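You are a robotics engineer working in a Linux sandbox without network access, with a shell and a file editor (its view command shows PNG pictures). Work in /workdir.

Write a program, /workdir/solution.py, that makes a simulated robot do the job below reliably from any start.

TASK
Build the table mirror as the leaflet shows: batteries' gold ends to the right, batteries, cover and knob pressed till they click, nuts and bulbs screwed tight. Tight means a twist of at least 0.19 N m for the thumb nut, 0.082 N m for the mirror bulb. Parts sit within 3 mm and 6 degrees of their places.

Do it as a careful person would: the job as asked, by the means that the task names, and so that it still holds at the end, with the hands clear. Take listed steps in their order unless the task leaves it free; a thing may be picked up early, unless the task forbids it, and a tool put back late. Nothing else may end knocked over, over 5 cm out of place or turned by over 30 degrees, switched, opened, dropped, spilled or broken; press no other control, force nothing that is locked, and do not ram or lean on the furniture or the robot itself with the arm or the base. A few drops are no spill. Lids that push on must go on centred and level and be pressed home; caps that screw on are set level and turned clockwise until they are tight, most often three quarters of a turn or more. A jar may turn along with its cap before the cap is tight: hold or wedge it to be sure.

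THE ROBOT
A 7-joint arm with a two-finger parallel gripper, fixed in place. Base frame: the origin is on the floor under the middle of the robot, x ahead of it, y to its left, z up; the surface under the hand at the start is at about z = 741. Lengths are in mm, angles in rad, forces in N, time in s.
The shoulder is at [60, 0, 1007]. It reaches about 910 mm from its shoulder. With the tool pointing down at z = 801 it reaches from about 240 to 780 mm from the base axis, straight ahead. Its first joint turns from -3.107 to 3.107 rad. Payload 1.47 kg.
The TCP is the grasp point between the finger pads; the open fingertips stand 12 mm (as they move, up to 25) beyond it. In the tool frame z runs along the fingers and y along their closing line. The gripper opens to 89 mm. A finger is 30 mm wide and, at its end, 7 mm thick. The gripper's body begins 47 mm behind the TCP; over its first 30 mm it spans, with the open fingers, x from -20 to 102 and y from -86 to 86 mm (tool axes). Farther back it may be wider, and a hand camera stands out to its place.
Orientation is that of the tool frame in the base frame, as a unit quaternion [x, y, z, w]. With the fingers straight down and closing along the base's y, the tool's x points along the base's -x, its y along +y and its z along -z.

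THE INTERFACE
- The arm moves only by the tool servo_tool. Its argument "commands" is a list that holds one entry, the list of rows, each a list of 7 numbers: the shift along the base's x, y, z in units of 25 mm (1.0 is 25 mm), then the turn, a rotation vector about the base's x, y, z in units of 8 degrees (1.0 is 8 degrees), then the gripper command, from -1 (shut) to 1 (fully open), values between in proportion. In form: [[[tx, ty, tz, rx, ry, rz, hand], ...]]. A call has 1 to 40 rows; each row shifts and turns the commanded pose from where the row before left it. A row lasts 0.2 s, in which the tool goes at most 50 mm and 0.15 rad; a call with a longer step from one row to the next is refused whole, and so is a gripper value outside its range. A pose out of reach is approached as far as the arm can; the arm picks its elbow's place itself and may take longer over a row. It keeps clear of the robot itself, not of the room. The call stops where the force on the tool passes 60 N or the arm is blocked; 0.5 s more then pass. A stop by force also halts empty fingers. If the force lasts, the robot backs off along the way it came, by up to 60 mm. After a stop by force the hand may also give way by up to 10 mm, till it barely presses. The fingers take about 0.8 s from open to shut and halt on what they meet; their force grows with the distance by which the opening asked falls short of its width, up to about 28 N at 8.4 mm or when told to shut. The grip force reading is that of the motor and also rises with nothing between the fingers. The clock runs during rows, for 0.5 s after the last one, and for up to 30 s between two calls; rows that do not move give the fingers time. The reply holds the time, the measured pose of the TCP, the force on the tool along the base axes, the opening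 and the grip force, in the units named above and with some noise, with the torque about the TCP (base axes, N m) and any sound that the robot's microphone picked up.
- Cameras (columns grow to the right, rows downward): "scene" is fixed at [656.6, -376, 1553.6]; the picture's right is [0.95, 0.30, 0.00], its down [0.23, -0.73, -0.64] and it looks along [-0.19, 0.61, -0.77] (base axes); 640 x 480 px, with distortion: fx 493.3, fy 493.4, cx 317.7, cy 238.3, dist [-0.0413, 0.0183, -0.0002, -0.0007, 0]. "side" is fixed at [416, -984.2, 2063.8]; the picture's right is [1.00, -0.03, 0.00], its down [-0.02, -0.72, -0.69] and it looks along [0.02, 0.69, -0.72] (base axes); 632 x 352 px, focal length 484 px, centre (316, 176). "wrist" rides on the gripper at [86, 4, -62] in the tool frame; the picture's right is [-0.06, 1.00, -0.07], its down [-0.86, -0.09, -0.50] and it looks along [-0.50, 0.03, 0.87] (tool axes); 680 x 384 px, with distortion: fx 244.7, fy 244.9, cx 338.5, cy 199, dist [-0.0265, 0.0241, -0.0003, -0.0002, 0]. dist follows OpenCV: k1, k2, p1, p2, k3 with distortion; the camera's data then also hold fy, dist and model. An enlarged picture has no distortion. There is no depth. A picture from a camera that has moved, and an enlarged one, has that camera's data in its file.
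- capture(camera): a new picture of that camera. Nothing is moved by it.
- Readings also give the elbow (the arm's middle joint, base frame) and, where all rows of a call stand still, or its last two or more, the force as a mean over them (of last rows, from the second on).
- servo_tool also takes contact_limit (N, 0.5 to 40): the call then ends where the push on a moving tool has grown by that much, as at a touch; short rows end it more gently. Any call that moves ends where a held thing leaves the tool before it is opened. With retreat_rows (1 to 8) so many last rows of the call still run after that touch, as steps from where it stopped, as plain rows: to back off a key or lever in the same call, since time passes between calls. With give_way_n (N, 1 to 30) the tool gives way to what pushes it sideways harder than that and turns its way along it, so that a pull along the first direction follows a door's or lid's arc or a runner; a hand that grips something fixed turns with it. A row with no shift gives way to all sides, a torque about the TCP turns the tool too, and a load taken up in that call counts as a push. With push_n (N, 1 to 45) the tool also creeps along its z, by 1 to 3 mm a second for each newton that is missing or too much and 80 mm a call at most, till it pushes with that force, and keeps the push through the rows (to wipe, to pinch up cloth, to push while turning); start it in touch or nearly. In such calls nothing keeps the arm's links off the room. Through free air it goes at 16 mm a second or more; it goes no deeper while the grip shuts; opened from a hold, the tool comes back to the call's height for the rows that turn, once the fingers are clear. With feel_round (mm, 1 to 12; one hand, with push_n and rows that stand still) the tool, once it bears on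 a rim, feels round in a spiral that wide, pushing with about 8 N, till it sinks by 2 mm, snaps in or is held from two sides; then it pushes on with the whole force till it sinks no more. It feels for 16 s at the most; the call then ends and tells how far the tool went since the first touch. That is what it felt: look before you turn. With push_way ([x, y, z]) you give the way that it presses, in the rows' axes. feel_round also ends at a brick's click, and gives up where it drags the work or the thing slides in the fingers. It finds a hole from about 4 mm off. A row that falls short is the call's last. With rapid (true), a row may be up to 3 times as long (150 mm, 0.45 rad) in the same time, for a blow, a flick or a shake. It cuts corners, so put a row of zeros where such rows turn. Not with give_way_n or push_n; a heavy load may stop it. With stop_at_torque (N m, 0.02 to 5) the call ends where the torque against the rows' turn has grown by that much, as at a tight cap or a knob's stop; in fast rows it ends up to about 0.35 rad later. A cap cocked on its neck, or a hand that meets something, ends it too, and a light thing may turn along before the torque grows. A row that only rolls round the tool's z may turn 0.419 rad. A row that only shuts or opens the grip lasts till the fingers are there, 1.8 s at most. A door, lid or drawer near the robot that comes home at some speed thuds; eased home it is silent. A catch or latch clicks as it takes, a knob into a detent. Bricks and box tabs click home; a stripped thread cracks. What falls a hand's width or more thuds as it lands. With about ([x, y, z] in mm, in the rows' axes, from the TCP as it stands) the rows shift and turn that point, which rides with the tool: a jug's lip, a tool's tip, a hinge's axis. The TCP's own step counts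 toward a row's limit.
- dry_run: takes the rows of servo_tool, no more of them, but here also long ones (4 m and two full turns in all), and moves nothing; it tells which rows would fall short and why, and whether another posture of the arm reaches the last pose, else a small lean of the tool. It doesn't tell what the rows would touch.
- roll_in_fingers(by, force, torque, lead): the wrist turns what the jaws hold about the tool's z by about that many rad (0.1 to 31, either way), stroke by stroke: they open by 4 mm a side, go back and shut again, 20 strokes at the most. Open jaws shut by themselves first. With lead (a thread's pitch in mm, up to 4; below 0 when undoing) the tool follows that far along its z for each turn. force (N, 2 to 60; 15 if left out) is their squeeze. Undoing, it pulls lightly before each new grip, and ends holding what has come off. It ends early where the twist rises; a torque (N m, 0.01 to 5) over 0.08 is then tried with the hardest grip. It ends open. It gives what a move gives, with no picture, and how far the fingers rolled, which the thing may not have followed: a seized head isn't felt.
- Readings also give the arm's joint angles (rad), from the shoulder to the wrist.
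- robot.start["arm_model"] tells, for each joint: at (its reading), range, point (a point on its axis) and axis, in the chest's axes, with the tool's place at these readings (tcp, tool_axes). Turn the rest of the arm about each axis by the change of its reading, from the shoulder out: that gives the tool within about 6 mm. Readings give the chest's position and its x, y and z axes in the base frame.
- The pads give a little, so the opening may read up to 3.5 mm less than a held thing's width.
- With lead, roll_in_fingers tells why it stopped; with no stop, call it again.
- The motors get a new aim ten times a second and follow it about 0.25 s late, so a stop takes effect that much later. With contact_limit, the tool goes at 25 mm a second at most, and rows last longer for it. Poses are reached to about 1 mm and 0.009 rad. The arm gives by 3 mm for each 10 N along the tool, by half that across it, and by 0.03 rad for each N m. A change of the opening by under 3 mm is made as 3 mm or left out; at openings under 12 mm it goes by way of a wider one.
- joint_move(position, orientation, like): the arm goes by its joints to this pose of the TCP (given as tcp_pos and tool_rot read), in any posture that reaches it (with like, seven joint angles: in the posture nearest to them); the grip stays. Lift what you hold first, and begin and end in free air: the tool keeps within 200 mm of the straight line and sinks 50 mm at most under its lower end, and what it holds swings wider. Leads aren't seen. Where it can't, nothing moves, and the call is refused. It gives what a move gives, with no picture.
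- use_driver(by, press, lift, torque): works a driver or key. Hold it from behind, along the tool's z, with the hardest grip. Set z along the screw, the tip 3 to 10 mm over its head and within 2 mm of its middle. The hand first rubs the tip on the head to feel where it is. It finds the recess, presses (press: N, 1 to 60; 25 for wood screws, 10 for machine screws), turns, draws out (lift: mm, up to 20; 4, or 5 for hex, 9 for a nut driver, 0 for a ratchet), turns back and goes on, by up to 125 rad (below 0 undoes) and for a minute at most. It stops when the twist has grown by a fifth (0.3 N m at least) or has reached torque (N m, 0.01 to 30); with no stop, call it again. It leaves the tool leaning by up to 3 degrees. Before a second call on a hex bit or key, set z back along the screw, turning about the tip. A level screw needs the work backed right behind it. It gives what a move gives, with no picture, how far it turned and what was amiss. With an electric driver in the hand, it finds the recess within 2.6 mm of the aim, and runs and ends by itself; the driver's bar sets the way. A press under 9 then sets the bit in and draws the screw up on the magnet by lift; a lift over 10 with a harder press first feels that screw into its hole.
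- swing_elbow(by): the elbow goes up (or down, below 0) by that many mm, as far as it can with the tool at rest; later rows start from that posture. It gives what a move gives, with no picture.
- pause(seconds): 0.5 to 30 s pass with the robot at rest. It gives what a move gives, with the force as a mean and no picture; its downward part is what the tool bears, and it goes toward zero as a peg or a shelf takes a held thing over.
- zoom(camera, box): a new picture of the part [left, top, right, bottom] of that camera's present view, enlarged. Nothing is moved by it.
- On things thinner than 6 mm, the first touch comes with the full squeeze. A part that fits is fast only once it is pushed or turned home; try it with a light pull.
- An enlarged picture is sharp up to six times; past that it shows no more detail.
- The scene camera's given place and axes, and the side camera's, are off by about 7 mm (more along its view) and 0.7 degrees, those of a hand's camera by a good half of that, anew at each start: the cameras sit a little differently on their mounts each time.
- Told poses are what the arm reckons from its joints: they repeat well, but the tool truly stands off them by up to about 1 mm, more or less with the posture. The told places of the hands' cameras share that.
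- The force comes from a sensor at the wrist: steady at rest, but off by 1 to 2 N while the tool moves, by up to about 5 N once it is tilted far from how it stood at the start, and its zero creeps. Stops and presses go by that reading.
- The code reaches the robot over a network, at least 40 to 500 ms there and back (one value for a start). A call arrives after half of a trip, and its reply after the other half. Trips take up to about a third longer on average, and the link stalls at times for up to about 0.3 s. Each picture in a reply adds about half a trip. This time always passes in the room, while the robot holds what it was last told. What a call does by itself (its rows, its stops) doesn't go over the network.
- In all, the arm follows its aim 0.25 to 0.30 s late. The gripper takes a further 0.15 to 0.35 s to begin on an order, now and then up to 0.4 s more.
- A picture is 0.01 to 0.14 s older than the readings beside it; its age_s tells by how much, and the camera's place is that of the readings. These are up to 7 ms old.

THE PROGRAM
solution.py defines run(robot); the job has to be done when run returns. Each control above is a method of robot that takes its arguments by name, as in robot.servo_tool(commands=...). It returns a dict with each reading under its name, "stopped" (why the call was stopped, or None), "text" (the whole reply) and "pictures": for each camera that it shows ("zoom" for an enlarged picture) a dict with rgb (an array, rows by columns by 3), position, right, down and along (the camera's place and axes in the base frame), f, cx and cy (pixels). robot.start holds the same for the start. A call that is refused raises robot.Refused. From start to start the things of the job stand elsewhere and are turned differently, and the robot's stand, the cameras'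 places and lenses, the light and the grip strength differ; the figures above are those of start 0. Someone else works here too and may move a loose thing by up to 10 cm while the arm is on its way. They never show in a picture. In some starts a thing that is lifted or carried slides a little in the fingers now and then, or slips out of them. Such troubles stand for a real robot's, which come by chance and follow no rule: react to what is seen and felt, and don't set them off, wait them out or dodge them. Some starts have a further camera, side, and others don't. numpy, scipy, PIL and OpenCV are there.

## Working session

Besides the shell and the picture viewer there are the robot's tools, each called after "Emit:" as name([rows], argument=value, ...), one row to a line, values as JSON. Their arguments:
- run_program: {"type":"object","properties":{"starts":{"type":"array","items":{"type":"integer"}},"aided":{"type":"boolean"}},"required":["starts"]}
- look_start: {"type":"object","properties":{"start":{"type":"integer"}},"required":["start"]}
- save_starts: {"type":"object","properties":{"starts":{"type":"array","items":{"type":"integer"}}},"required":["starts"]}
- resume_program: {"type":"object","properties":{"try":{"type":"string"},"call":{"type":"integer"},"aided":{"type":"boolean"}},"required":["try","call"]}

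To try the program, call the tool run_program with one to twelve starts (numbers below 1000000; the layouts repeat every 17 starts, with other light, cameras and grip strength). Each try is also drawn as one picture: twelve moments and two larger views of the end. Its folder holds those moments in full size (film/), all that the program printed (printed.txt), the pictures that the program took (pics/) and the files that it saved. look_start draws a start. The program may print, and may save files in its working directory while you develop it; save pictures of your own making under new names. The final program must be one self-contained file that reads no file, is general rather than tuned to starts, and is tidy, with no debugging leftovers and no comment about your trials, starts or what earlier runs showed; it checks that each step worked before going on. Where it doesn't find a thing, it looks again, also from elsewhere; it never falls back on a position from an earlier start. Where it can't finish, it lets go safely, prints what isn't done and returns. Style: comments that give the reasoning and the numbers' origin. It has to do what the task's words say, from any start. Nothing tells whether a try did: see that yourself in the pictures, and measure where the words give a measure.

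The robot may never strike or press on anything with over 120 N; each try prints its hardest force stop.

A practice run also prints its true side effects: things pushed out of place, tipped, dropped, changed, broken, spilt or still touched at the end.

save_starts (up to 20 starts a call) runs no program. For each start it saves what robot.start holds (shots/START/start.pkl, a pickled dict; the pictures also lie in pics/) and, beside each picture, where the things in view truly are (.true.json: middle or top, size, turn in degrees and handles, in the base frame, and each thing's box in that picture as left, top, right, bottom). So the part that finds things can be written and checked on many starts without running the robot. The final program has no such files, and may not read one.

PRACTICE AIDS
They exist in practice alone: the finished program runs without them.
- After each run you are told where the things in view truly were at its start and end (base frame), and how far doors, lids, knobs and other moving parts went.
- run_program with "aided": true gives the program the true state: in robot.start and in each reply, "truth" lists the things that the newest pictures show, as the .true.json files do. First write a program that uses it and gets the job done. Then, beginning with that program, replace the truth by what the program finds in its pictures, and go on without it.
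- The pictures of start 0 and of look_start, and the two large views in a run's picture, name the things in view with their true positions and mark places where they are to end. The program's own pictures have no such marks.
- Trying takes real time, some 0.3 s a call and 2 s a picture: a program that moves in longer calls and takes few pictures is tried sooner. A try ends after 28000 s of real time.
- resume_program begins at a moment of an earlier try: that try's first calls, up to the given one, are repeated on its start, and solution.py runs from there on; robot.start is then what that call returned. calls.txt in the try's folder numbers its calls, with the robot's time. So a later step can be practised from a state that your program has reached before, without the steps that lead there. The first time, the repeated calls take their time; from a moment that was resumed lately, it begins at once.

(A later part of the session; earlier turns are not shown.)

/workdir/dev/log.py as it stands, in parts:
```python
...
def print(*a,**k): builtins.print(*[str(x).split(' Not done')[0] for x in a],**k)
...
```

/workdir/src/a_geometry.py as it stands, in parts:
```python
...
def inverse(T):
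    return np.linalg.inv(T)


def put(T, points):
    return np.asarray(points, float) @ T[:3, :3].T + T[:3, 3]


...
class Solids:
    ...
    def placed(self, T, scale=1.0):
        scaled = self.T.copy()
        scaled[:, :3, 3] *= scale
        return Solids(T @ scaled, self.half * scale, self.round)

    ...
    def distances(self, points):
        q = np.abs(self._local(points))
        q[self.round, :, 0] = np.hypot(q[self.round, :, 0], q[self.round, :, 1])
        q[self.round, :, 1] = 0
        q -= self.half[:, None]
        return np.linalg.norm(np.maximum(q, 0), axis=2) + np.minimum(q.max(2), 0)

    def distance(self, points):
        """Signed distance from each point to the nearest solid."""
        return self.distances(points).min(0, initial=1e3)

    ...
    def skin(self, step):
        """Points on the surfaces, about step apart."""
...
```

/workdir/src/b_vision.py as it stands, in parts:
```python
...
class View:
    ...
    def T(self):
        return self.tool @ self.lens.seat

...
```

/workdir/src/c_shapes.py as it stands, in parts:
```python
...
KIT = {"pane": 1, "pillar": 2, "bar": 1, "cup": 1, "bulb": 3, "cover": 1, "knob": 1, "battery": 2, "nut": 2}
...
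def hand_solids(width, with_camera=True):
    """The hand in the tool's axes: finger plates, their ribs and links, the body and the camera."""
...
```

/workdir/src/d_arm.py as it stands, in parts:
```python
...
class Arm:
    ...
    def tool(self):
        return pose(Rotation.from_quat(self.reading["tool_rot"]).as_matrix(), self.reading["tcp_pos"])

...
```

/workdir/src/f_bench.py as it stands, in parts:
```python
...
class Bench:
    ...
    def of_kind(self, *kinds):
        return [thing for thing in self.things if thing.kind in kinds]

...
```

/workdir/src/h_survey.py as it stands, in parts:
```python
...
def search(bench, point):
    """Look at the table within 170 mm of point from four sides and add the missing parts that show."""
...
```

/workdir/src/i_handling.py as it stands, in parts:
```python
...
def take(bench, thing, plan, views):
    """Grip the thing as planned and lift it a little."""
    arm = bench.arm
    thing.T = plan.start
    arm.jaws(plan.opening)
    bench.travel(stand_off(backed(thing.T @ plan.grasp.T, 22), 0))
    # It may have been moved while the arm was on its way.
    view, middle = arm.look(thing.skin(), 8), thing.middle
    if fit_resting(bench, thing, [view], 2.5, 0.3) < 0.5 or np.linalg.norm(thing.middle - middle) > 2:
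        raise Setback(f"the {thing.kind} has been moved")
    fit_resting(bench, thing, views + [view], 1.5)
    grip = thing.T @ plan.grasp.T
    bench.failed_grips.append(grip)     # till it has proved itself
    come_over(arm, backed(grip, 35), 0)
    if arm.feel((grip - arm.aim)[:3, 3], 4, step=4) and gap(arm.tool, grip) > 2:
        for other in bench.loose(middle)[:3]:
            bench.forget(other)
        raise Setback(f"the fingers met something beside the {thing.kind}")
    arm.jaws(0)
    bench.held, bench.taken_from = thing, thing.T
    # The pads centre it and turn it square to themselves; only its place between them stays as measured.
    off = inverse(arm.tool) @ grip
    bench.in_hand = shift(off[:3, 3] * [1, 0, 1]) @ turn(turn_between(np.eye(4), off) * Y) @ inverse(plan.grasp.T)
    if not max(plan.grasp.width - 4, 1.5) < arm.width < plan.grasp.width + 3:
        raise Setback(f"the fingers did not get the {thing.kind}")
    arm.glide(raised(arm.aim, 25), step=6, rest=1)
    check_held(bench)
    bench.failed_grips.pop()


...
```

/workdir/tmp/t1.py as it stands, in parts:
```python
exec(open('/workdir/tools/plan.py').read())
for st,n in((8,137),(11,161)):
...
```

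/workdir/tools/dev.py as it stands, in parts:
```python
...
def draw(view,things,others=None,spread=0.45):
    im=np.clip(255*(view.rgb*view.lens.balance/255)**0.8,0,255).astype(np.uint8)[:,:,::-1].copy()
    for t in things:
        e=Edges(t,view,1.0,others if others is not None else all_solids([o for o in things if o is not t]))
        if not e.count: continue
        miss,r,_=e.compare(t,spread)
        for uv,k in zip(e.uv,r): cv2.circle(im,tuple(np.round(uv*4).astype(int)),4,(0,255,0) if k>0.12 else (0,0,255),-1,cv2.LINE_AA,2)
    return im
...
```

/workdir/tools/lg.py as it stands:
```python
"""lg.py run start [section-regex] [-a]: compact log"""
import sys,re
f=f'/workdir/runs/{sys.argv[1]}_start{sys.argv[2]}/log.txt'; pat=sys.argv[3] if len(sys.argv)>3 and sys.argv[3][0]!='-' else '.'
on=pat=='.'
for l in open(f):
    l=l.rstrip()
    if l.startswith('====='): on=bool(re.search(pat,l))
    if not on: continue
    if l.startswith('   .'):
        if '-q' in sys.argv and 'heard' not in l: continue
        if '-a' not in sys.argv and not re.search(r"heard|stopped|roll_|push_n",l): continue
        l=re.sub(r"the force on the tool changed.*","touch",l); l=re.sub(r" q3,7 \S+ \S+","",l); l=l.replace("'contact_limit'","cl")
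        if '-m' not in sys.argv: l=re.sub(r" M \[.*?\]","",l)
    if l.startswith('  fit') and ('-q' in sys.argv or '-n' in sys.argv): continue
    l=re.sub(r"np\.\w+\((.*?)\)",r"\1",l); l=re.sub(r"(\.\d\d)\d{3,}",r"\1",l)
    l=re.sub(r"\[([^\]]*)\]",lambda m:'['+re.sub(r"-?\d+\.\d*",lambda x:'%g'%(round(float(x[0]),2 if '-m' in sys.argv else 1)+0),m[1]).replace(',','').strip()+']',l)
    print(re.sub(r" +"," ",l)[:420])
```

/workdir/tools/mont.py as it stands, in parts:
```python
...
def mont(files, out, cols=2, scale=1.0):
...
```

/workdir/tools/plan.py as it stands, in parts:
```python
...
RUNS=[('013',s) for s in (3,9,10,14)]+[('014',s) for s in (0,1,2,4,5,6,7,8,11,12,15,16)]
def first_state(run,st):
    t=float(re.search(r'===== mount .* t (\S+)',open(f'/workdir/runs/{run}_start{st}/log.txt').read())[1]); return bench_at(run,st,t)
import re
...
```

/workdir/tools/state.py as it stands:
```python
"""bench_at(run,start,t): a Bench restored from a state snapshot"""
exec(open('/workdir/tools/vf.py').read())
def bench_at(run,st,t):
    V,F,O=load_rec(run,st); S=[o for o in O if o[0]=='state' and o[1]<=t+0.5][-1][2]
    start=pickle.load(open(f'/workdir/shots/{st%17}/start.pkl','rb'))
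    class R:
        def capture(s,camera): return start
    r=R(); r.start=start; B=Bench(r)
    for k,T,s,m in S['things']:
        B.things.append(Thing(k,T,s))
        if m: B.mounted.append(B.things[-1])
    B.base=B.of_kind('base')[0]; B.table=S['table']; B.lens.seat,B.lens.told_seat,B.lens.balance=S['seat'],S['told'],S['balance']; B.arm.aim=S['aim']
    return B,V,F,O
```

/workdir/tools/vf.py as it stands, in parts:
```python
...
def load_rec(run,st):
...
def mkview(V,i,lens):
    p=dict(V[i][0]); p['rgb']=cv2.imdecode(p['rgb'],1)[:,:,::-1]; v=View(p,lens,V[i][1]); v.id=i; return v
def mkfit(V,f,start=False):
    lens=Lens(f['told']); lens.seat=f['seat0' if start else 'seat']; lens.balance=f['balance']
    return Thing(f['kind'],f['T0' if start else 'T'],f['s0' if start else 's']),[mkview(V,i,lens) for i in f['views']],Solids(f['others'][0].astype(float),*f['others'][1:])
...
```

```bash
cd /workdir && grep -h "out of reach" runs/01[34]_start*/log.txt | sed 's/.*out of reach/oor/' | cut -c1-420 | head -3; grep -c "out of reach" runs/01[34]_start*/log.txt | tr '\n' ' ' | sed 's/runs.//g; s/.log.txt//g'; echo; python3 tools/lg.py 014 16 "prepare" -n -a | sed -n '/draw_base/,$p' | cut -c1-170; grep "< track_base" runs/014_start16/log.txt | cut -c1-90 | awk 'NR%4==1' | head -9; python3 tools/lg.py 014 16 "left nut" -n -a | tail -32 | grep "^ \." | cut -c1-250
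```

```text
oor, approached as far as the arm can: row 7 (row 7: joint 7 at its end (1 is at the shoulder); short by 18.0 mm and 0.0 rad)
oor, approached as far as the arm can: row 36 (row 36: the arm is stretched; short by 8.0 mm and 0.017 rad)
oor, approached as far as the arm can: row 1 (row 1: the arm is stretched; short by 9.0 mm and 0.017 rad)
013_start10:0 013_start14:1 013_start3:2 013_start9:0 014_start0:0 014_start1:0 014_start11:0 014_start12:0 014_start15:0 014_start16:2 014_start2:0 014_start4:0 014_start5:0 014_start6:0 014_start7:0 014_start8:0 
 > draw_base_nearer t 88.4
 . 101.6 joint [488.3 412.4 886] err [-110.5 368.1 -148.4] F [0 -0.1 -0.1] w 0.0 22.7
 . 103.7 servo 3 [486.9 414.4 834.9] err [0.1 0.2 -0.2] F [0.3 0.1 -0.1] w 0.0 22.5
 . 105.4 servo 1 [486.9 414.2 835.4] err [0.1 0 0.3] F [0.2 0.1 -0.1] w 42.2 0.0
 . 107.0 servo 5 [486.4 414.1 809.8] err [-0.4 -0.1 -0.3] F [0 -0.4 0.1] w 42.2 0.0
 . 109.3 servo 8 {cl: 4} [486.9 414.4 794.6] err [0.1 0.2 -0.5] F [0 0 0] w 42.2 0.0
 . 112.2 servo 11 [465.8 396.1 798.1] err [2.9 3.2 3] F [5.4 5.2 0.4] w 41.9 0.0
 . 114.0 servo 1 [463.5 397.4 798.1] err [0.6 4.5 3] F [3.2 5.1 1.4] w 36.5 0.0
 . 115.1 servo 1 [462.6 393.4 819.9] err [-0.3 0.5 -0.2] F [-0.2 -0.1 -0.2] w 36.8 0.1
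 . 116.6 joint [462.8 393.1 995.6] err [-0.1 0.2 175.5] F [0.3 -0.3 0] w 36.8 0.1
 > track_base t 116.6
 . 118.8 joint [411.6 311.3 1129.7] err [-51.3 -81.6 134.6] F [0.1 0.1 -0.1] w 36.8 0.0
 < track_base (False, array([494.5 386.2 746.7]), -125.27) cpu 0.4
 < track_base (False, array([494.53, 386.21, 746.74]), np.float64(-125.27041780936275)) cp
 < track_base (True, array([494.26, 386.94, 746.74]), np.float64(-125.41194742057195)) cpu
 < track_base (True, array([494.76, 387.05, 746.74]), np.float64(-125.40398666947846)) cpu
 < track_base (True, array([494.8 , 387.38, 746.74]), np.float64(-125.46815817573084)) cpu
 < track_base (True, array([494.29, 387.46, 746.74]), np.float64(-125.37256985506312)) cpu
 < track_base (True, array([496.32, 384.16, 746.74]), np.float64(-127.45453060941716)) cpu
 < track_base (True, array([496.4 , 384.41, 746.74]), np.float64(-127.31511545361485)) cpu
 < track_base (True, array([496.26, 383.89, 746.74]), np.float64(-127.43363244896676)) cpu
 < track_base (True, array([496.8 , 383.85, 746.74]), np.float64(-127.3620293113699)) cpu 
 . 1029.0 servo 1 [584.4 437.2 949.2] err [-5 -1.7 -2.9] F [-2 3.9 0.1] w 25.9 28.3
 . 1029.8 servo 1 [584.4 437.2 949.2] err [-5 -1.7 -2.9] F [-2 3.9 0.1] w 25.9 28.4
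 . 1031.2 servo 2 [585.4 436.6 949.3] err [-4 -2.3 -2.8] F [-1.7 2.1 0.1] w 25.9 28.1
 . 1032.1 servo 1 [585.4 436.5 949.3] err [-4 -2.4 -2.8] F [0.7 4.6 0.1] w 25.9 27.6
 . 1033.0 servo 1 [585.4 436.5 949.3] err [-4 -2.4 -2.8] F [0.8 4.8 0.1] w 25.9 27.7
 . 1033.9 servo 1 [585.4 436.5 949.3] err [-4 -2.4 -2.8] F [0.5 4.5 0.2] w 25.9 27.7
 . 1034.8 servo 1 [585.4 436.5 949.3] err [-4 -2.4 -2.8] F [0.4 4.5 0.2] w 25.9 28.2
 . 1035.7 servo 1 [585.4 436.5 949.3] err [-4 -2.4 -2.8] F [0.4 4.4 0.2] w 25.9 27.7
 . 1036.5 servo 1 [585.4 436.4 949.3] err [-4 -2.5 -2.8] F [0.4 4.4 0.2] w 25.9 27.9
 . 1037.4 servo 1 [585.4 436.4 949.3] err [-4 -2.5 -2.8] F [0.3 4.4 0.1] w 25.9 27.7
 . 1038.3 servo 1 [585.4 436.4 949.3] err [-4 -2.5 -2.8] F [0.3 4.3 0.1] w 25.9 28.0
 . 1039.8 servo 2 [585 436.8 949.2] err [-4.4 -2.1 -2.9] F [1.4 4.9 -0.1] w 26.2 28.4
 . 1040.7 servo 1 [585 436.8 949.2] err [-4.4 -2.1 -2.9] F [1.3 5 -0.1] w 26.2 28.2
 . 1041.5 servo 1 [585 436.8 949.2] err [-4.4 -2.1 -2.9] F [1.2 4.9 -0.1] w 26.2 27.8
 . 1042.5 servo 1 [585 436.7 949.2] err [-4.4 -2.2 -2.9] F [1 4.7 -0.1] w 26.2 27.7
 . 1043.3 servo 1 [585 436.7 949.2] err [-4.4 -2.2 -2.9] F [0.7 4.5 -0.1] w 26.2 27.8
 . 1044.2 servo 1 [585 436.7 949.2] err [-4.4 -2.2 -2.9] F [0.6 4.3 -0.1] w 26.2 27.9
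 . 1045.1 servo 1 [585 436.6 949.2] err [-4.4 -2.3 -2.9] F [0.5 4.2 -0.1] w 26.2 28.6
 . 1046.0 servo 1 [585 436.6 949.2] err [-4.4 -2.3 -2.9] F [0.4 4.1 0] w 26.2 28.2
 . 1046.9 servo 1 [585 436.6 949.2] err [-4.4 -2.3 -2.9] F [0.4 4 -0.1] w 26.2 28.2
 . 1049.2 servo 1 [585.1 436.5 949.2] err [-4.3 -2.4 -2.9] F [-0.5 0.5 -0.1] w 36.5 0.1
 . 1050.7 servo 3 [580.6 431.5 966.5] err [-4.2 -3.6 -3.1] F [0 0.2 0] w 36.5 0.1
 . 1051.7 servo 1 [575.4 427.9 991.9] err [-4.7 -3.4 -2.7] F [-0.1 0.2 0.3] w 36.5 0.1
 . 1052.6 joint [565 435.4 1001.6] err [-15.1 4.1 7] F [0.1 0 0] w 36.5 0.1
```

```bash
cd /workdir && python3 tools/lg.py 014 6 "pane" -a | cut -c1-190 | sed -n '18,48p' | grep -v "^ > "; cat > tmp/t2.py <<'E'
exec(open('/workdir/tools/plan.py').read())
for t,p in((989,[625,239.1,781.7]),(1733,None)):
    B,V,F,O=bench_at('014',5,t)
    L=[l for l in open('/workdir/runs/014_start5/log.txt')]
    i=[k for k,l in enumerate(L) if 'met something' in l][int(t>1000)]
    print(L[i-1][:150]); f=F[int(re.search(r'fit (\d+)',L[i-3])[1])]; th,vs,o=mkfit(V,f); T=vs[-1].tool.copy(); T[:3,3]=eval(re.search(r'\[.*?\]',L[i-1])[0]); print(f['views'])
    H=hand_solids(40).placed(T)
    for x in B.things:
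        d=H.distances(x.skin()).min(1)
        if d.min()<25: print(x.kind,d.argmin(),d.min().round(1),put(inverse(T),x.skin()[H.distance(x.skin()).argmin()]))
E
python3 tmp/t2.py
```

```text
 . 532.8 joint [180.2 535.4 936.5] err [6 -102.7 -76.9] F [0.5 -0.4 0.1] w 16.1 0.0
 . 534.1 servo 2 [180.2 536.3 911.7] err [-0.2 0.2 0.1] F [0.3 -0.3 -0.4] w 16.1 0.1
 fit 401 pane v138+1 r 2.5 share 0.89 at [194.5 522.9 806.2] moved [-0.5 0.5 0] turn [0 0 0]
 fit 402 pane v134+3 r 1.5 share 0.94 at [194.9 522.5 806.2] moved [0.5 -0.4 0] turn [0 0 0]
 . 536.2 servo 4 [194.8 522.8 903.2] err [-0.1 0.3 0.6] F [-0.1 -0.9 0.3] w 16.1 0.1
 . 538.9 servo 9 {cl: 4} [194.9 522.6 867.7] err [0 0.1 0.1] F [-0.1 -0.8 0] w 16.1 0.0
 . 540.3 servo 1 [194.9 522.5 867.9] err [0 0 0.2] F [-0.1 -0.8 0.3] w 4.0 26.4
 . 542.4 servo 6 [194.8 522.4 892.9] err [-0.1 -0.1 0.2] F [0.2 -0.4 -1.7] w 4.0 26.4
 . 545.3 servo 9 [195.3 522.1 1116.6] err [0.4 -0.4 -1.1] F [0.2 -0.4 -1.3] w 4.0 25.7
 . 547.8 joint [433 339.1 1116.8] err [238.1 -183.4 -0.8] F [0 -0.1 -1.4] w 4.0 26.7
 . 549.8 servo 2 [434.4 338.3 1098.8] err [0.4 0.1 0.3] F [0.3 -0.2 -1.4] w 4.0 26.1
 fit 403 pane v139+1 r 2.65 share 0.74 at [434.8 337.9 1039.5] moved [0.5 -0.3 2.9] turn [-0.5 -0.5 0.2]
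 fit 404 pane v139+1 r 2.65 share 0.87 at [435.3 337.6 1035.4] moved [1 -0.6 1.8] turn [-0.9 -0.9 0.2]
 fit 405 pane v139+1 r 2.65 share 0.86 at [435.1 337.8 1034.8] moved [0.8 -0.5 4.1] turn [-0.7 -0.7 0.2]
 fit 406 pane v139+1 r 2.65 share 0.82 at [434.9 338 1033.5] moved [0.6 -0.2 5.9] turn [-0.5 -0.5 0.3]
 fit 407 pane v139+1 r 2.65 share 0.76 at [434.8 338.1 1031.2] moved [0.5 -0.2 6.5] turn [-0.4 -0.4 0.4]
 fit 408 pane v139+1 r 2.65 share 0.60 at [434.8 337.9 1027.8] moved [0.5 -0.3 6.2] turn [-0.4 -0.4 0.7]
 fit 409 pane v139+1 r 2.65 share 0.85 at [434.4 338.5 1020.9] moved [0.1 0.2 2.3] turn [0.1 0.1 -0.1]
 fit 410 pane v139+1 r 2.65 share 0.83 at [434.9 338.1 1016] moved [0.6 -0.2 0.3] turn [-0.3 -0.3 -0.1]
 < look_in_hand (array([1.3 -0.2 62.8]), array([-1.4 0 -57.3])) cpu 0.1
 fit 411 base v140+2 r 6 share 0.95 at [417.3 290.2 837.7] moved [0.4 -0.3 0] turn [0 0 -0.1]
 < track_base (True, array([417.3 290.2 736]), -43.15) cpu 0.1
 . 553.6 servo 7 [449 324 1075.7] err [-0.1 0.2 0] F [0 -0.4 -1.1] w 4.0 26.7
 . 557.9 servo 40 {cl: 6} [450.4 324 1032.7] err [0 0 0] F [0.7 -0.6 -1.8] w 4.0 26.0 stopped in row 17: touch
 fit 412 pane v142+1 r 2.65 share 0.82 at [451.1 323.3 974.5] moved [1.1 -0.9 4.9] turn [-1.1 -1.1 0.1]
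 fit 413 pane v142+1 r 2.65 share 0.81 at [449.9 324.2 967.1] moved [-0.1 0.1 0.5] turn [0.1 0.1 -0.3]
 fit 414 pane v142+1 r 2.65 share 0.96 at [449.8 324.3 964.3] moved [-0.2 0.2 0.8] turn [0.2 0.2 -0.4]
   . 1009.8 servo 9 {'contact_limit': 4} [625.0, 239.1, 781.7] err [0. 0. 0.] F [-0.3 -0.7  0. ] M [0.02, 0.08, 0.01] w 39.9 0.1 q3,7 -0.003 -0.284 st
[158, 160, 162]
tray 5 13.6 [16.07 27.14 37.51]
bulb 3 7.1 [ 11.18 -56.38 -22.71]
nut 0 6.0 [  1.35 -14.05  22.23]
rack 0 3.8 [ 19.39 -28.71  22.25]
   . 1756.2 servo 9 {'contact_limit': 4} [493.3, 298.8, 775.6] err [0. 0. 0.] F [ 0.9 -0.9  0.1] M [0.13, 0.16, -0.02] w 42.2 0.0 q3,7 0.023 -2.25 sto
[250, 252, 254]
tray 5 7.6 [12.39 22.43 31.46]
bulb 5 3.2 [17.4  29.9  17.47]
knob 0 3.9 [ -7.43 -16.12  14.09]
rack 6 2.3 [-6.98 35.81 16.23]
```

```bash
cd /workdir && cat > tmp/t3.py <<'E'
exec(open('/workdir/tools/plan.py').read())
B,V,F,O=bench_at('014',5,989)
ims=[draw(mkview(V,i,B.lens),B.of_kind('rack','tray')) for i in (159,162,251)]
B,V,F,O=bench_at('014',6,520)
ims+=[draw(mkview(V,i,B.lens),B.of_kind('pillar')*(i<143)) for i in (140,142,143,144,146,147)]
mont(ims,'/workdir/tmp/a.png',3,0.75)
E
python3 tmp/t3.py;  python3 tools/lg.py 014 6 "pane" -n | cut -c1-250 | grep -v "^ > " | sed -n '5,30p' | sed "s/'push_way': .0 0 -1., //; s/the tool went since the first//"; grep "fit.* \(rack\|tray\)" runs/014_start5/log.txt | tail -6 | cut -c1-140
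```

```text
 < track_base (True, array([417.3 290.2 736]), -43.15) cpu 0.1
 . 557.9 servo 40 {cl: 6} [450.4 324 1032.7] err [0 0 0] F [0.7 -0.6 -1.8] w 4.0 26.0 stopped in row 17: touch
 < look_in_hand (array([1.1 -0.2 68.1]), array([-1 -0.1 -57.3])) cpu 0.1
 . 565.5 servo 3 {'push_n': 6, 'feel_round': 3} [461.6 312 1016.4] err [0 0 0] F [2.5 -2.2 3.4] w 4.0 26.3  touch: [11.4 -10.8 -14.8] | stopped in row 3: it sank and bears again, or is held from two 
 . 567.0 servo 39 {cl: 6} [461.8 312.2 1016.4] err [0 0 0] F [0.3 0.1 0.9] w 4.3 25.8 stopped in row 3: touch
 < look_in_hand (array([0.6 -0.1 67.6]), array([-0.5 0 -57.3])) cpu 0.0
 . 584.9 servo 3 {'push_n': 6, 'feel_round': 3} [465.4 309.9 1015.6] err [3.8 -2.1 -0.8] F [0.9 -0.9 4.5] w 4.3 26.3  touch: [3.6 -2.2 -0.9]
 . 586.4 servo 39 {cl: 6} [465.1 309.7 1015.6] err [0 0 0] F [0.9 -0.6 1.1] w 4.3 26.0 stopped in row 3: touch
 < look_in_hand (array([0.2 -0.2 67]), array([-0.1 -0.1 -57.3])) cpu 0.0
 . 604.3 servo 3 {'push_n': 6, 'feel_round': 3} [465.4 310.2 1015.3] err [0 0.3 -0.3] F [1.5 0.2 4.8] w 4.3 26.8  touch: [0.6 0.9 -0.4]
 . 605.7 servo 39 {cl: 6} [465.6 310.4 1015.2] err [0 0 0] F [0 -0.5 1] w 4.3 26.0 stopped in row 3: touch
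 < look_in_hand (array([0 -0.3 66.2]), array([0.1 -0.1 -57.3])) cpu 0.0
 . 623.6 servo 3 {'push_n': 6, 'feel_round': 3} [467.3 307.2 1015] err [1.9 -3 -0.2] F [0.4 -1.2 4.8] w 4.3 26.4  touch: [1.6 -3.6 -0.2]
 . 625.1 servo 39 {cl: 6} [467 306.9 1015] err [0 0 0] F [0.5 1.4 0.7] w 4.3 26.2 stopped in row 3: touch
 < look_in_hand (array([-0.1 -0.2 65.8]), array([0.2 0 -57.3])) cpu 0.0
 . 643.0 servo 3 {'push_n': 6, 'feel_round': 3} [467.8 307.5 1014.7] err [0.5 0.3 -0.3] F [0.9 0.1 4.6] w 4.0 26.8  touch: [1.1 1 -0.4]
SETBACK in lower : the pane does not go down into its place
 < look_in_hand (array([-0.1 -0.2 67.1]), array([0.2 0 -57.3])) cpu 0.1
===== mount pane t 663.0
 < offset [321.5 -32.5 0] cpu 0.0
 < plan_move ('cost 0.01 g0.00 w4 open 16 part 10 tilt 0 0', array([0 0 102.3])) cpu 0.0
 < look_in_hand (array([0 -0.1 60.7]), array([-0.1 0 -57.3])) cpu 0.0
 < track_base (True, array([421.5 289.5 736]), -47.54) cpu 0.1
 . 707.0 servo 20 {cl: 6} [456.2 320.8 900.9] err [0 0 0] F [0.4 -0.5 0.7] w 4.3 25.9 stopped in row 20: touch
 < lower [0.4 44 36.6] cpu 0.0
 < track_base (True, array([421.1 289.2 736]), -47.50) cpu 0.1
  fit 177 tray v29+8 r 3 share 0.72 at [561.77 237.78 746.89] moved [-1.57  2.13  0.  ] turn [ 0.    0.   -0.07] 
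  fit 178 rack v29+8 r 1.5 share 0.21 at [560.4  234.81 751.72] moved [ 0.16 -0.04  0.  ] turn [ 0.    0.   -0.44] 
  fit 179 rack v29+8 r 1.5 share 0.40 at [563.22 240.53 751.72] moved [-0.09 -0.17  0.  ] turn [0.   0.   0.08] 
  fit 220 tray v37+8 r 3 share 0.96 at [ 32.23 613.43 747.23] moved [-0.06  1.55  0.  ] turn [0.   0.   0.08] 
  fit 221 rack v37+8 r 1.5 share 0.24 at [ 30.8  610.54 752.06] moved [ 0.41 -0.14  0.  ] turn [0.  0.  0.2] 
  fit 222 rack v37+8 r 1.5 share 0.17 at [ 34.12 616.28 752.06] moved [0.06 0.11 0.  ] turn [0.   0.   0.05] 
```

View /workdir/tmp/a.png

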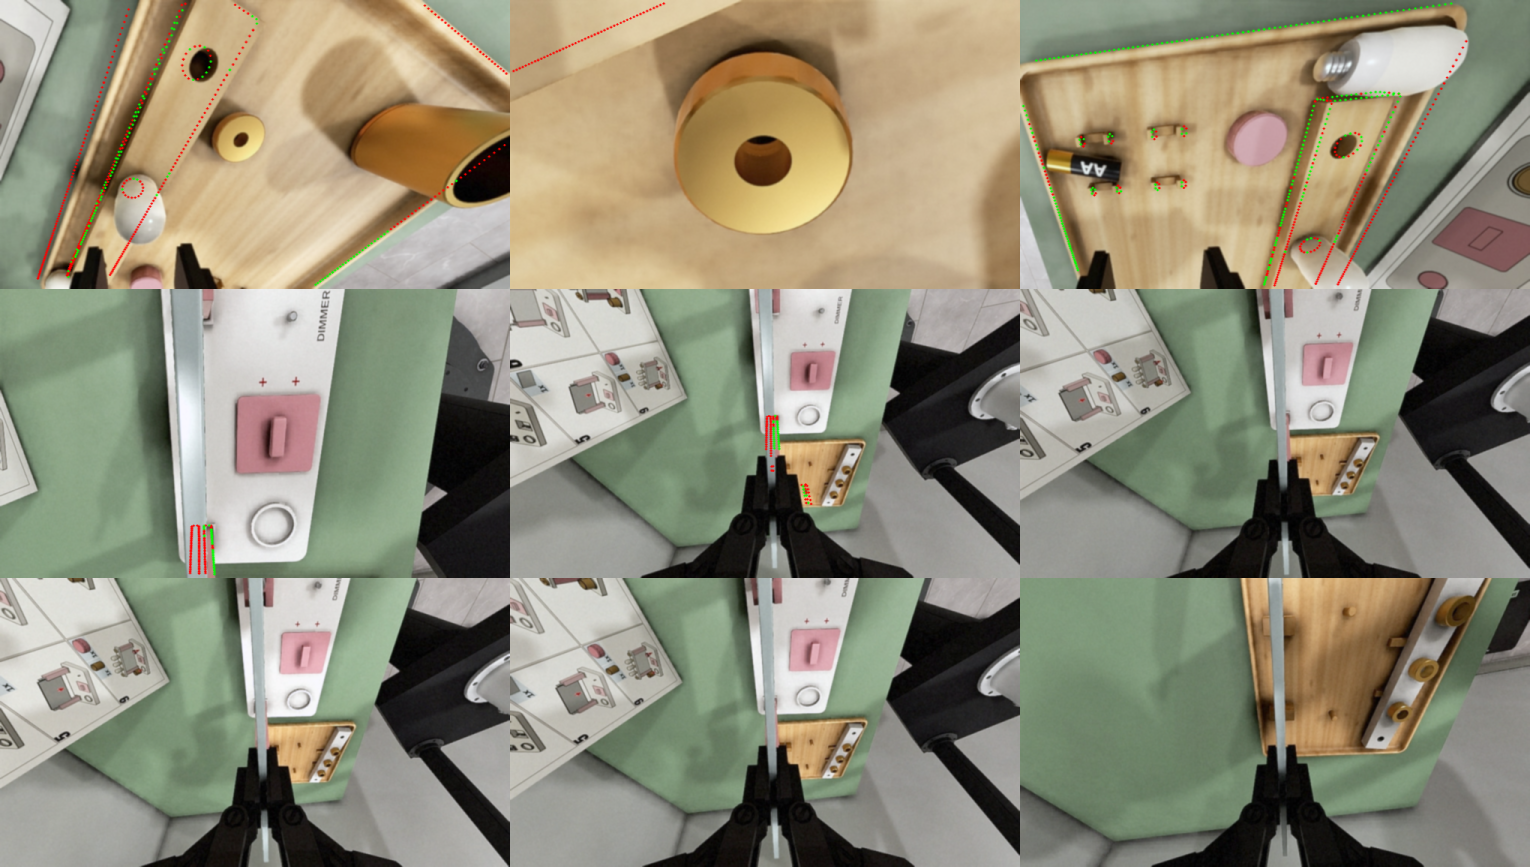

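```bash
cd /workdir && cat > tmp/t4.py <<'E'
exec(open('/workdir/tools/plan.py').read())
for run,st in RUNS:
    V,F,O=load_rec(run,st); L=open(f'/workdir/runs/{run}_start{st}/log.txt').read()
    # view number at 3rd mount
    m=[x.start() for x in re.finditer('===== mount cover',L)][0]; nv=int(re.findall(r' v(\d+)\+',L[:m])[-1])
    seen={}
    for o in O:
        if o[0]=='truth':
            for t in o[3]: seen.setdefault((t['name'].split()[-1],*np.round(t['centre'])),[]).append(o[2])
    out=[]
    for k in ('tray','base','leaflet','battery','cover','pillar','pane','bar','nut','bulb','cup','knob'):
        cl=[]
        for key,ns in seen.items():
            if key[0]!=k: continue
            for c in cl:
                if np.linalg.norm(np.subtract(c[0],key[1:]))<4: c[1]+=ns; break
            else: cl.append([key[1:],list(ns)])
        mm=re.search('> take '+k,L); first=int(re.findall(r' v(\d+)\+',L[:mm.start()])[-1])+5 if mm else nv
        cl=[c for c in cl if min(c[1])<=first]
        if len(cl)>{'tray':2,**KIT}.get(k,1): out.append((k,first,[(*map(int,c[0]),min(c[1]),max(c[1])) for c in cl]))
    print(st,out)
E
python3 tmp/t4.py | cut -c1-330; for s in 1 6; do grep -B4 "no longer where" runs/014_start$s/log.txt | head -4 | grep fit | cut -c1-150; done; grep -B1 "has been moved" runs/014_start16/log.txt | head -1
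```

```text
3 [('battery', 51, [(311, -303, 755, 0, 67), (267, -292, 759, 0, 49), (311, -398, 787, 50, 50), (331, -399, 755, 51, 73)]), ('cover', 87, [(260, -391, 755, 0, 85), (405, -57, 969, 86, 88)]), ('pillar', 99, [(504, 281, 815, 0, 106), (448, 152, 815, 0, 97), (505, 17, 1041, 98, 100)]), ('pane', 118, [(553, 183, 811, 0, 116), (474, 
9 [('battery', 51, [(420, -267, 756, 0, 49), (374, -264, 760, 0, 135), (306, -101, 783, 50, 50), (321, -111, 751, 51, 123)]), ('cover', 155, [(395, -352, 756, 0, 153), (460, -10, 971, 154, 156)]), ('pillar', 167, [(426, 320, 816, 0, 175), (409, 202, 816, 0, 165), (551, 77, 1042, 166, 168)]), ('pane', 186, [(491, 279, 813, 0, 184
10 [('battery', 55, [(390, -296, 742, 0, 53), (337, -300, 746, 0, 71), (331, -178, 770, 54, 54), (342, -161, 737, 55, 77)]), ('cover', 91, [(361, -381, 742, 0, 89), (471, -87, 946, 90, 92)]), ('pillar', 103, [(425, 293, 799, 0, 111), (407, 209, 799, 0, 101), (558, -8, 1004, 102, 104)]), ('pane', 123, [(486, 261, 796, 0, 121), (5
  fit 331 battery v81+2 r 6 share 0.43 at [320.25 326.04 749.03] moved [-2.92  1.64 -0.04] turn [ 0.85 -0.15  7.98] 
  fit 332 battery v81+2 r 6 share 0.14 at [327.32 324.19 749.97] moved [ 4.16 -0.2   0.89] turn [ 1.33 -0.78 -1.52] 
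  fit 285 battery v51+2 r 6 share 0.33 at [403.15 120.4  744.08] moved [1.84 2.27 1.09] turn [  0.41  -4.24 -12.44] 
  fit 286 battery v51+2 r 6 share 0.18 at [399.12 120.72 742.23] moved [-2.18  2.59 -0.76] turn [ 0.    1.76 -1.07] 
  fit 313 battery v64+1 r 2.5 share 0.94 at [335.45 406.56 751.46] moved [ 1.52  1.3  -0.07] turn [ 0.71 -1.24  0.04] Traceback (most recent call last):
  File "/workdir/tmp/t4.py", line 5, in <module>
    m=[x.start() for x in re.finditer('===== mount cover',L)][0]; nv=int(re.findall(r' v(\d+)\+',L[:m])[-1])
      ~~~~~~~~~~~~~~~~~~~~~~~~~~~~~~~~~~~~~~~~~~~~~~~~~~~~~~~^^^
IndexError: list index out of range
```

```bash
cd /workdir && sed -i "s/    m=\[x.start.*/    nv=60/; s/\[-1\])+5 if mm else nv/[-1])+3 if mm else (nv if k in KIT else 999)/" tmp/t4.py && python3 tmp/t4.py | cut -c1-230 | grep -v "\[\]$"
```

```text
3 [('base', 999, [(424, -83, 841, 0, 207), (430, -81, 841, 208, 210), (427, -103, 841, 211, 429)]), ('leaflet', 999, [(637, -337, 875, 5, 229), (649, -334, 875, 230, 422)]), ('cup', 60, [(259, -470, 776, 0, 52), (231, -460, 776, 5
9 [('base', 999, [(483, -35, 843, 0, 278), (490, -33, 844, 279, 281), (494, -36, 844, 282, 282), (496, -47, 843, 283, 369)]), ('knob', 60, [(453, -317, 758, 0, 48), (492, -278, 758, 49, 369)])]
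10 [('base', 999, [(500, -73, 824, 0, 214), (504, -73, 824, 215, 216), (503, -82, 824, 217, 229)])]
2 [('base', 999, [(530, 241, 829, 0, 272), (534, 242, 829, 215, 240)])]
6 [('tray', 999, [(650, 77, 747, 0, 228), (135, 459, 751, 25, 268), (713, 33, 747, 245, 608), (130, 457, 751, 282, 364), (125, 455, 751, 367, 606)]), ('base', 999, [(417, 290, 838, 0, 218), (422, 288, 838, 146, 219), (428, 292, 83
8 [('tray', 999, [(152, 568, 762, 0, 274), (645, 193, 759, 27, 285), (643, 197, 759, 181, 193)]), ('cup', 265, [(641, 83, 781, 0, 265), (642, 79, 781, 168, 180)]), ('knob', 279, [(727, 126, 762, 0, 180), (726, 132, 762, 181, 279)]
12 [('base', 999, [(470, 221, 834, 0, 804), (476, 215, 834, 805, 805), (482, 212, 836, 806, 807), (487, 209, 834, 808, 808), (496, 210, 834, 809, 827), (504, 213, 836, 828, 846), (517, 225, 834, 847, 859), (534, 226, 834, 860, 872
16 [('base', 999, [(509, 398, 842, 0, 44), (495, 387, 842, 45, 257), (497, 383, 842, 258, 326)])]
```

```bash
cd /workdir && python3 tools/lg.py 014 11 "left bulb" -a | sed -n '/cost 4.31/,$p' | cut -c1-170 | grep -v "^ \. .* joint" | head -24
```

```text
(no output)
```

```bash
cd /workdir && python3 tools/lg.py 014 11 "bulb" -a | sed -n '/cost 4.31/,$p' | cut -c1-170 | grep -v "^ \. .* joint" | head -28
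```

```text
 < plan_move ('cost 4.31 g1.10 w28 open 32 part 34 tilt 39 55', array([3.3 0 34.7])) cpu 1.0
 > take bulb t 1952.3
 . 1957.8 servo 1 [740.3 162 866.2] err [0.3 0.2 0.9] F [1.1 2 0] w 32.1 0.1
 . 1963.7 servo 2 [652.9 120 831.7] err [-0.5 0.1 0] F [0.6 2.4 -0.3] w 32.1 0.0
 fit 675 bulb v353+1 r 2.5 share 0.97 at [661.7 125.9 765.8] moved [0.9 -1.4 -0.1] turn [-0.2 -0.3 0]
 fit 676 bulb v349+3 r 1.5 share 0.96 at [660.9 127 765.5] moved [-0.8 1.1 -0.3] turn [0.2 0.2 0]
 . 1966.4 servo 5 [669.3 108.3 822.8] err [0.1 0.8 0.7] F [0.8 2.1 0.1] w 32.1 0.2
 . 1969.9 servo 9 {cl: 4} [672.8 111.9 787.9] err [-0.2 -0.3 0.2] F [1 2.2 0.3] w 32.1 0.1
 . 1971.7 servo 1 [672.8 111.9 788.1] err [-0.2 -0.3 0.4] F [1 2.2 0.3] w 27.5 27.8
 . 1973.9 servo 6 [672.6 111.9 813.4] err [-0.4 -0.3 0.7] F [0.9 2.2 0] w 27.5 27.7
 > set_down t 1973.9
 . 1975.4 servo 2 [667.2 111 862.2] err [0.1 -0.2 -0.5] F [0.7 2 -0.4] w 27.5 27.5
 . 1981.8 servo 3 [442.1 13.3 831.2] err [0 -0.2 -0.1] F [0.8 2 0.2] w 27.5 28.2
 > look_in_hand t 1981.8
 fit 677 bulb v354+1 r 2.65 share 0.57 at [442.3 37.3 814] moved [-0.1 0.3 0.2] turn [0.4 0.1 -0.1]
 fit 678 bulb v354+1 r 2.65 share 0.60 at [442.7 38.7 809.1] moved [0.3 1.7 -1.7] turn [-1.7 -1 0.5]
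 fit 679 bulb v354+1 r 2.65 share 0.48 at [442.8 39.3 806.1] moved [0.4 2.3 -1.7] turn [-1.5 -0.8 0.4]
 fit 680 bulb v354+1 r 2.65 share 0.36 at [442.3 37.6 804.8] moved [-0.1 0.6 0] turn [0.9 -0.1 0]
 fit 681 bulb v354+1 r 2.65 share 0.38 at [442.2 37.9 801.7] moved [-0.2 0.9 -0.1] turn [1.1 0.1 0]
 fit 682 bulb v354+1 r 2.65 share 0.37 at [442.2 38.2 798.5] moved [-0.2 1.2 -0.4] turn [0.9 0.1 -0.1]
 fit 683 bulb v354+1 r 2.65 share 0.34 at [442.3 38.5 795.1] moved [-0.1 1.5 -0.8] turn [0.5 0.1 -0.1]
 fit 684 bulb v354+1 r 2.65 share 0.34 at [442.2 38.8 791.8] moved [-0.2 1.8 -1] turn [0.4 0.1 -0.1]
 fit 685 bulb v354+1 r 4.0 share 0.60 at [442.5 38.3 809.8] moved [0.1 1.3 -4] turn [-2.6 -0.3 0.2]
 fit 686 bulb v354+1 r 4.0 share 0.79 at [442.1 40.6 808.6] moved [-0.3 -1.2 -1.8] turn [3 0.2 0]
 fit 687 bulb v354+1 r 4.0 share 0.49 at [442.2 42 807.6] moved [-0.2 -6.4 1.8] turn [6.2 -0.1 0.1]
 fit 688 bulb v354+1 r 4.0 share 0.78 at [442.1 40.3 810] moved [-0.3 0.5 -7.9] turn [3.2 0.3 -0.1]
 fit 689 bulb v354+1 r 4.0 share 0.41 at [441.8 40.7 815.7] moved [-0.6 -4.1 1.3] turn [-5.3 -0.1 0.2]
 fit 690 bulb v354+1 r 4.0 share 0.09 at [442.2 49.2 805.7] moved [-0.2 -2 -4.1] turn [-7.8 0 0.1]
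```

```bash
cd /workdir && python3 tools/lg.py 014 11 "bulb" -a -n | sed -n '/cost 4.31/,$p' | cut -c1-170 | grep -v "^ \. .* joint" | sed -n '13,19p'; grep "fit .* bulb v354" runs/014_start11/log.txt | sort -k8 -r | head -4 | cut -c1-130; python3 tools/vf.py 014 11 3 0.6 f677 f686 f$(grep "fit .* bulb v354" runs/014_start11/log.txt | sort -k8 -r | head -1 | awk '{print $2}')
```

```text
 < look_in_hand (array([2 -0.2 38.3]), array([30.5 0 -48.5])) cpu 1.5
 . 1986.0 servo 6 [442.3 35.7 838.4] err [0 0.2 0.2] F [0.7 2 0.1] w 27.5 27.8
 . 1990.0 servo 15 {cl: 3} [441.9 35.8 809.8] err [-0.4 0.3 0.6] F [0.6 2 0.3] w 27.5 27.8
 . 1991.7 servo 1 [441.8 35.7 809.8] err [-0.5 0.2 0.6] F [0.7 1.9 0.4] w 34.0 0.0
 . 1994.0 servo 6 [442 35.1 847.2] err [-0.3 -0.4 0.3] F [0.7 1.8 0.1] w 34.0 0.0
 > inspect bulb t 1994.0
 . 1995.2 servo 1 [441.8 35.4 872.2] err [-0.5 -0.1 0.3] F [0.6 2 0.2] w 34.0 0.1
  fit 716 bulb v354+1 r 4.0 share 0.90 at [442.19  45.41 810.86] moved [ -0.23  -2.19 -10.27] turn [-5.84 -0.1   0.13] 
  fit 713 bulb v354+1 r 4.0 share 0.85 at [442.17  45.5  810.63] moved [-0.23  0.79 -6.43] turn [-5.88  0.02  0.08] 
  fit 701 bulb v354+1 r 4.0 share 0.82 at [442.16  42.99 808.5 ] moved [-0.21  2.47 -0.29] turn [ 0.27 -0.05  0.07] 
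  fit 702 bulb v354+1 r 4.0 share 0.81 at [442.13  44.17 807.81] moved [-0.23 -2.88  3.65] turn [ 3.86 -0.06  0.08] 
```

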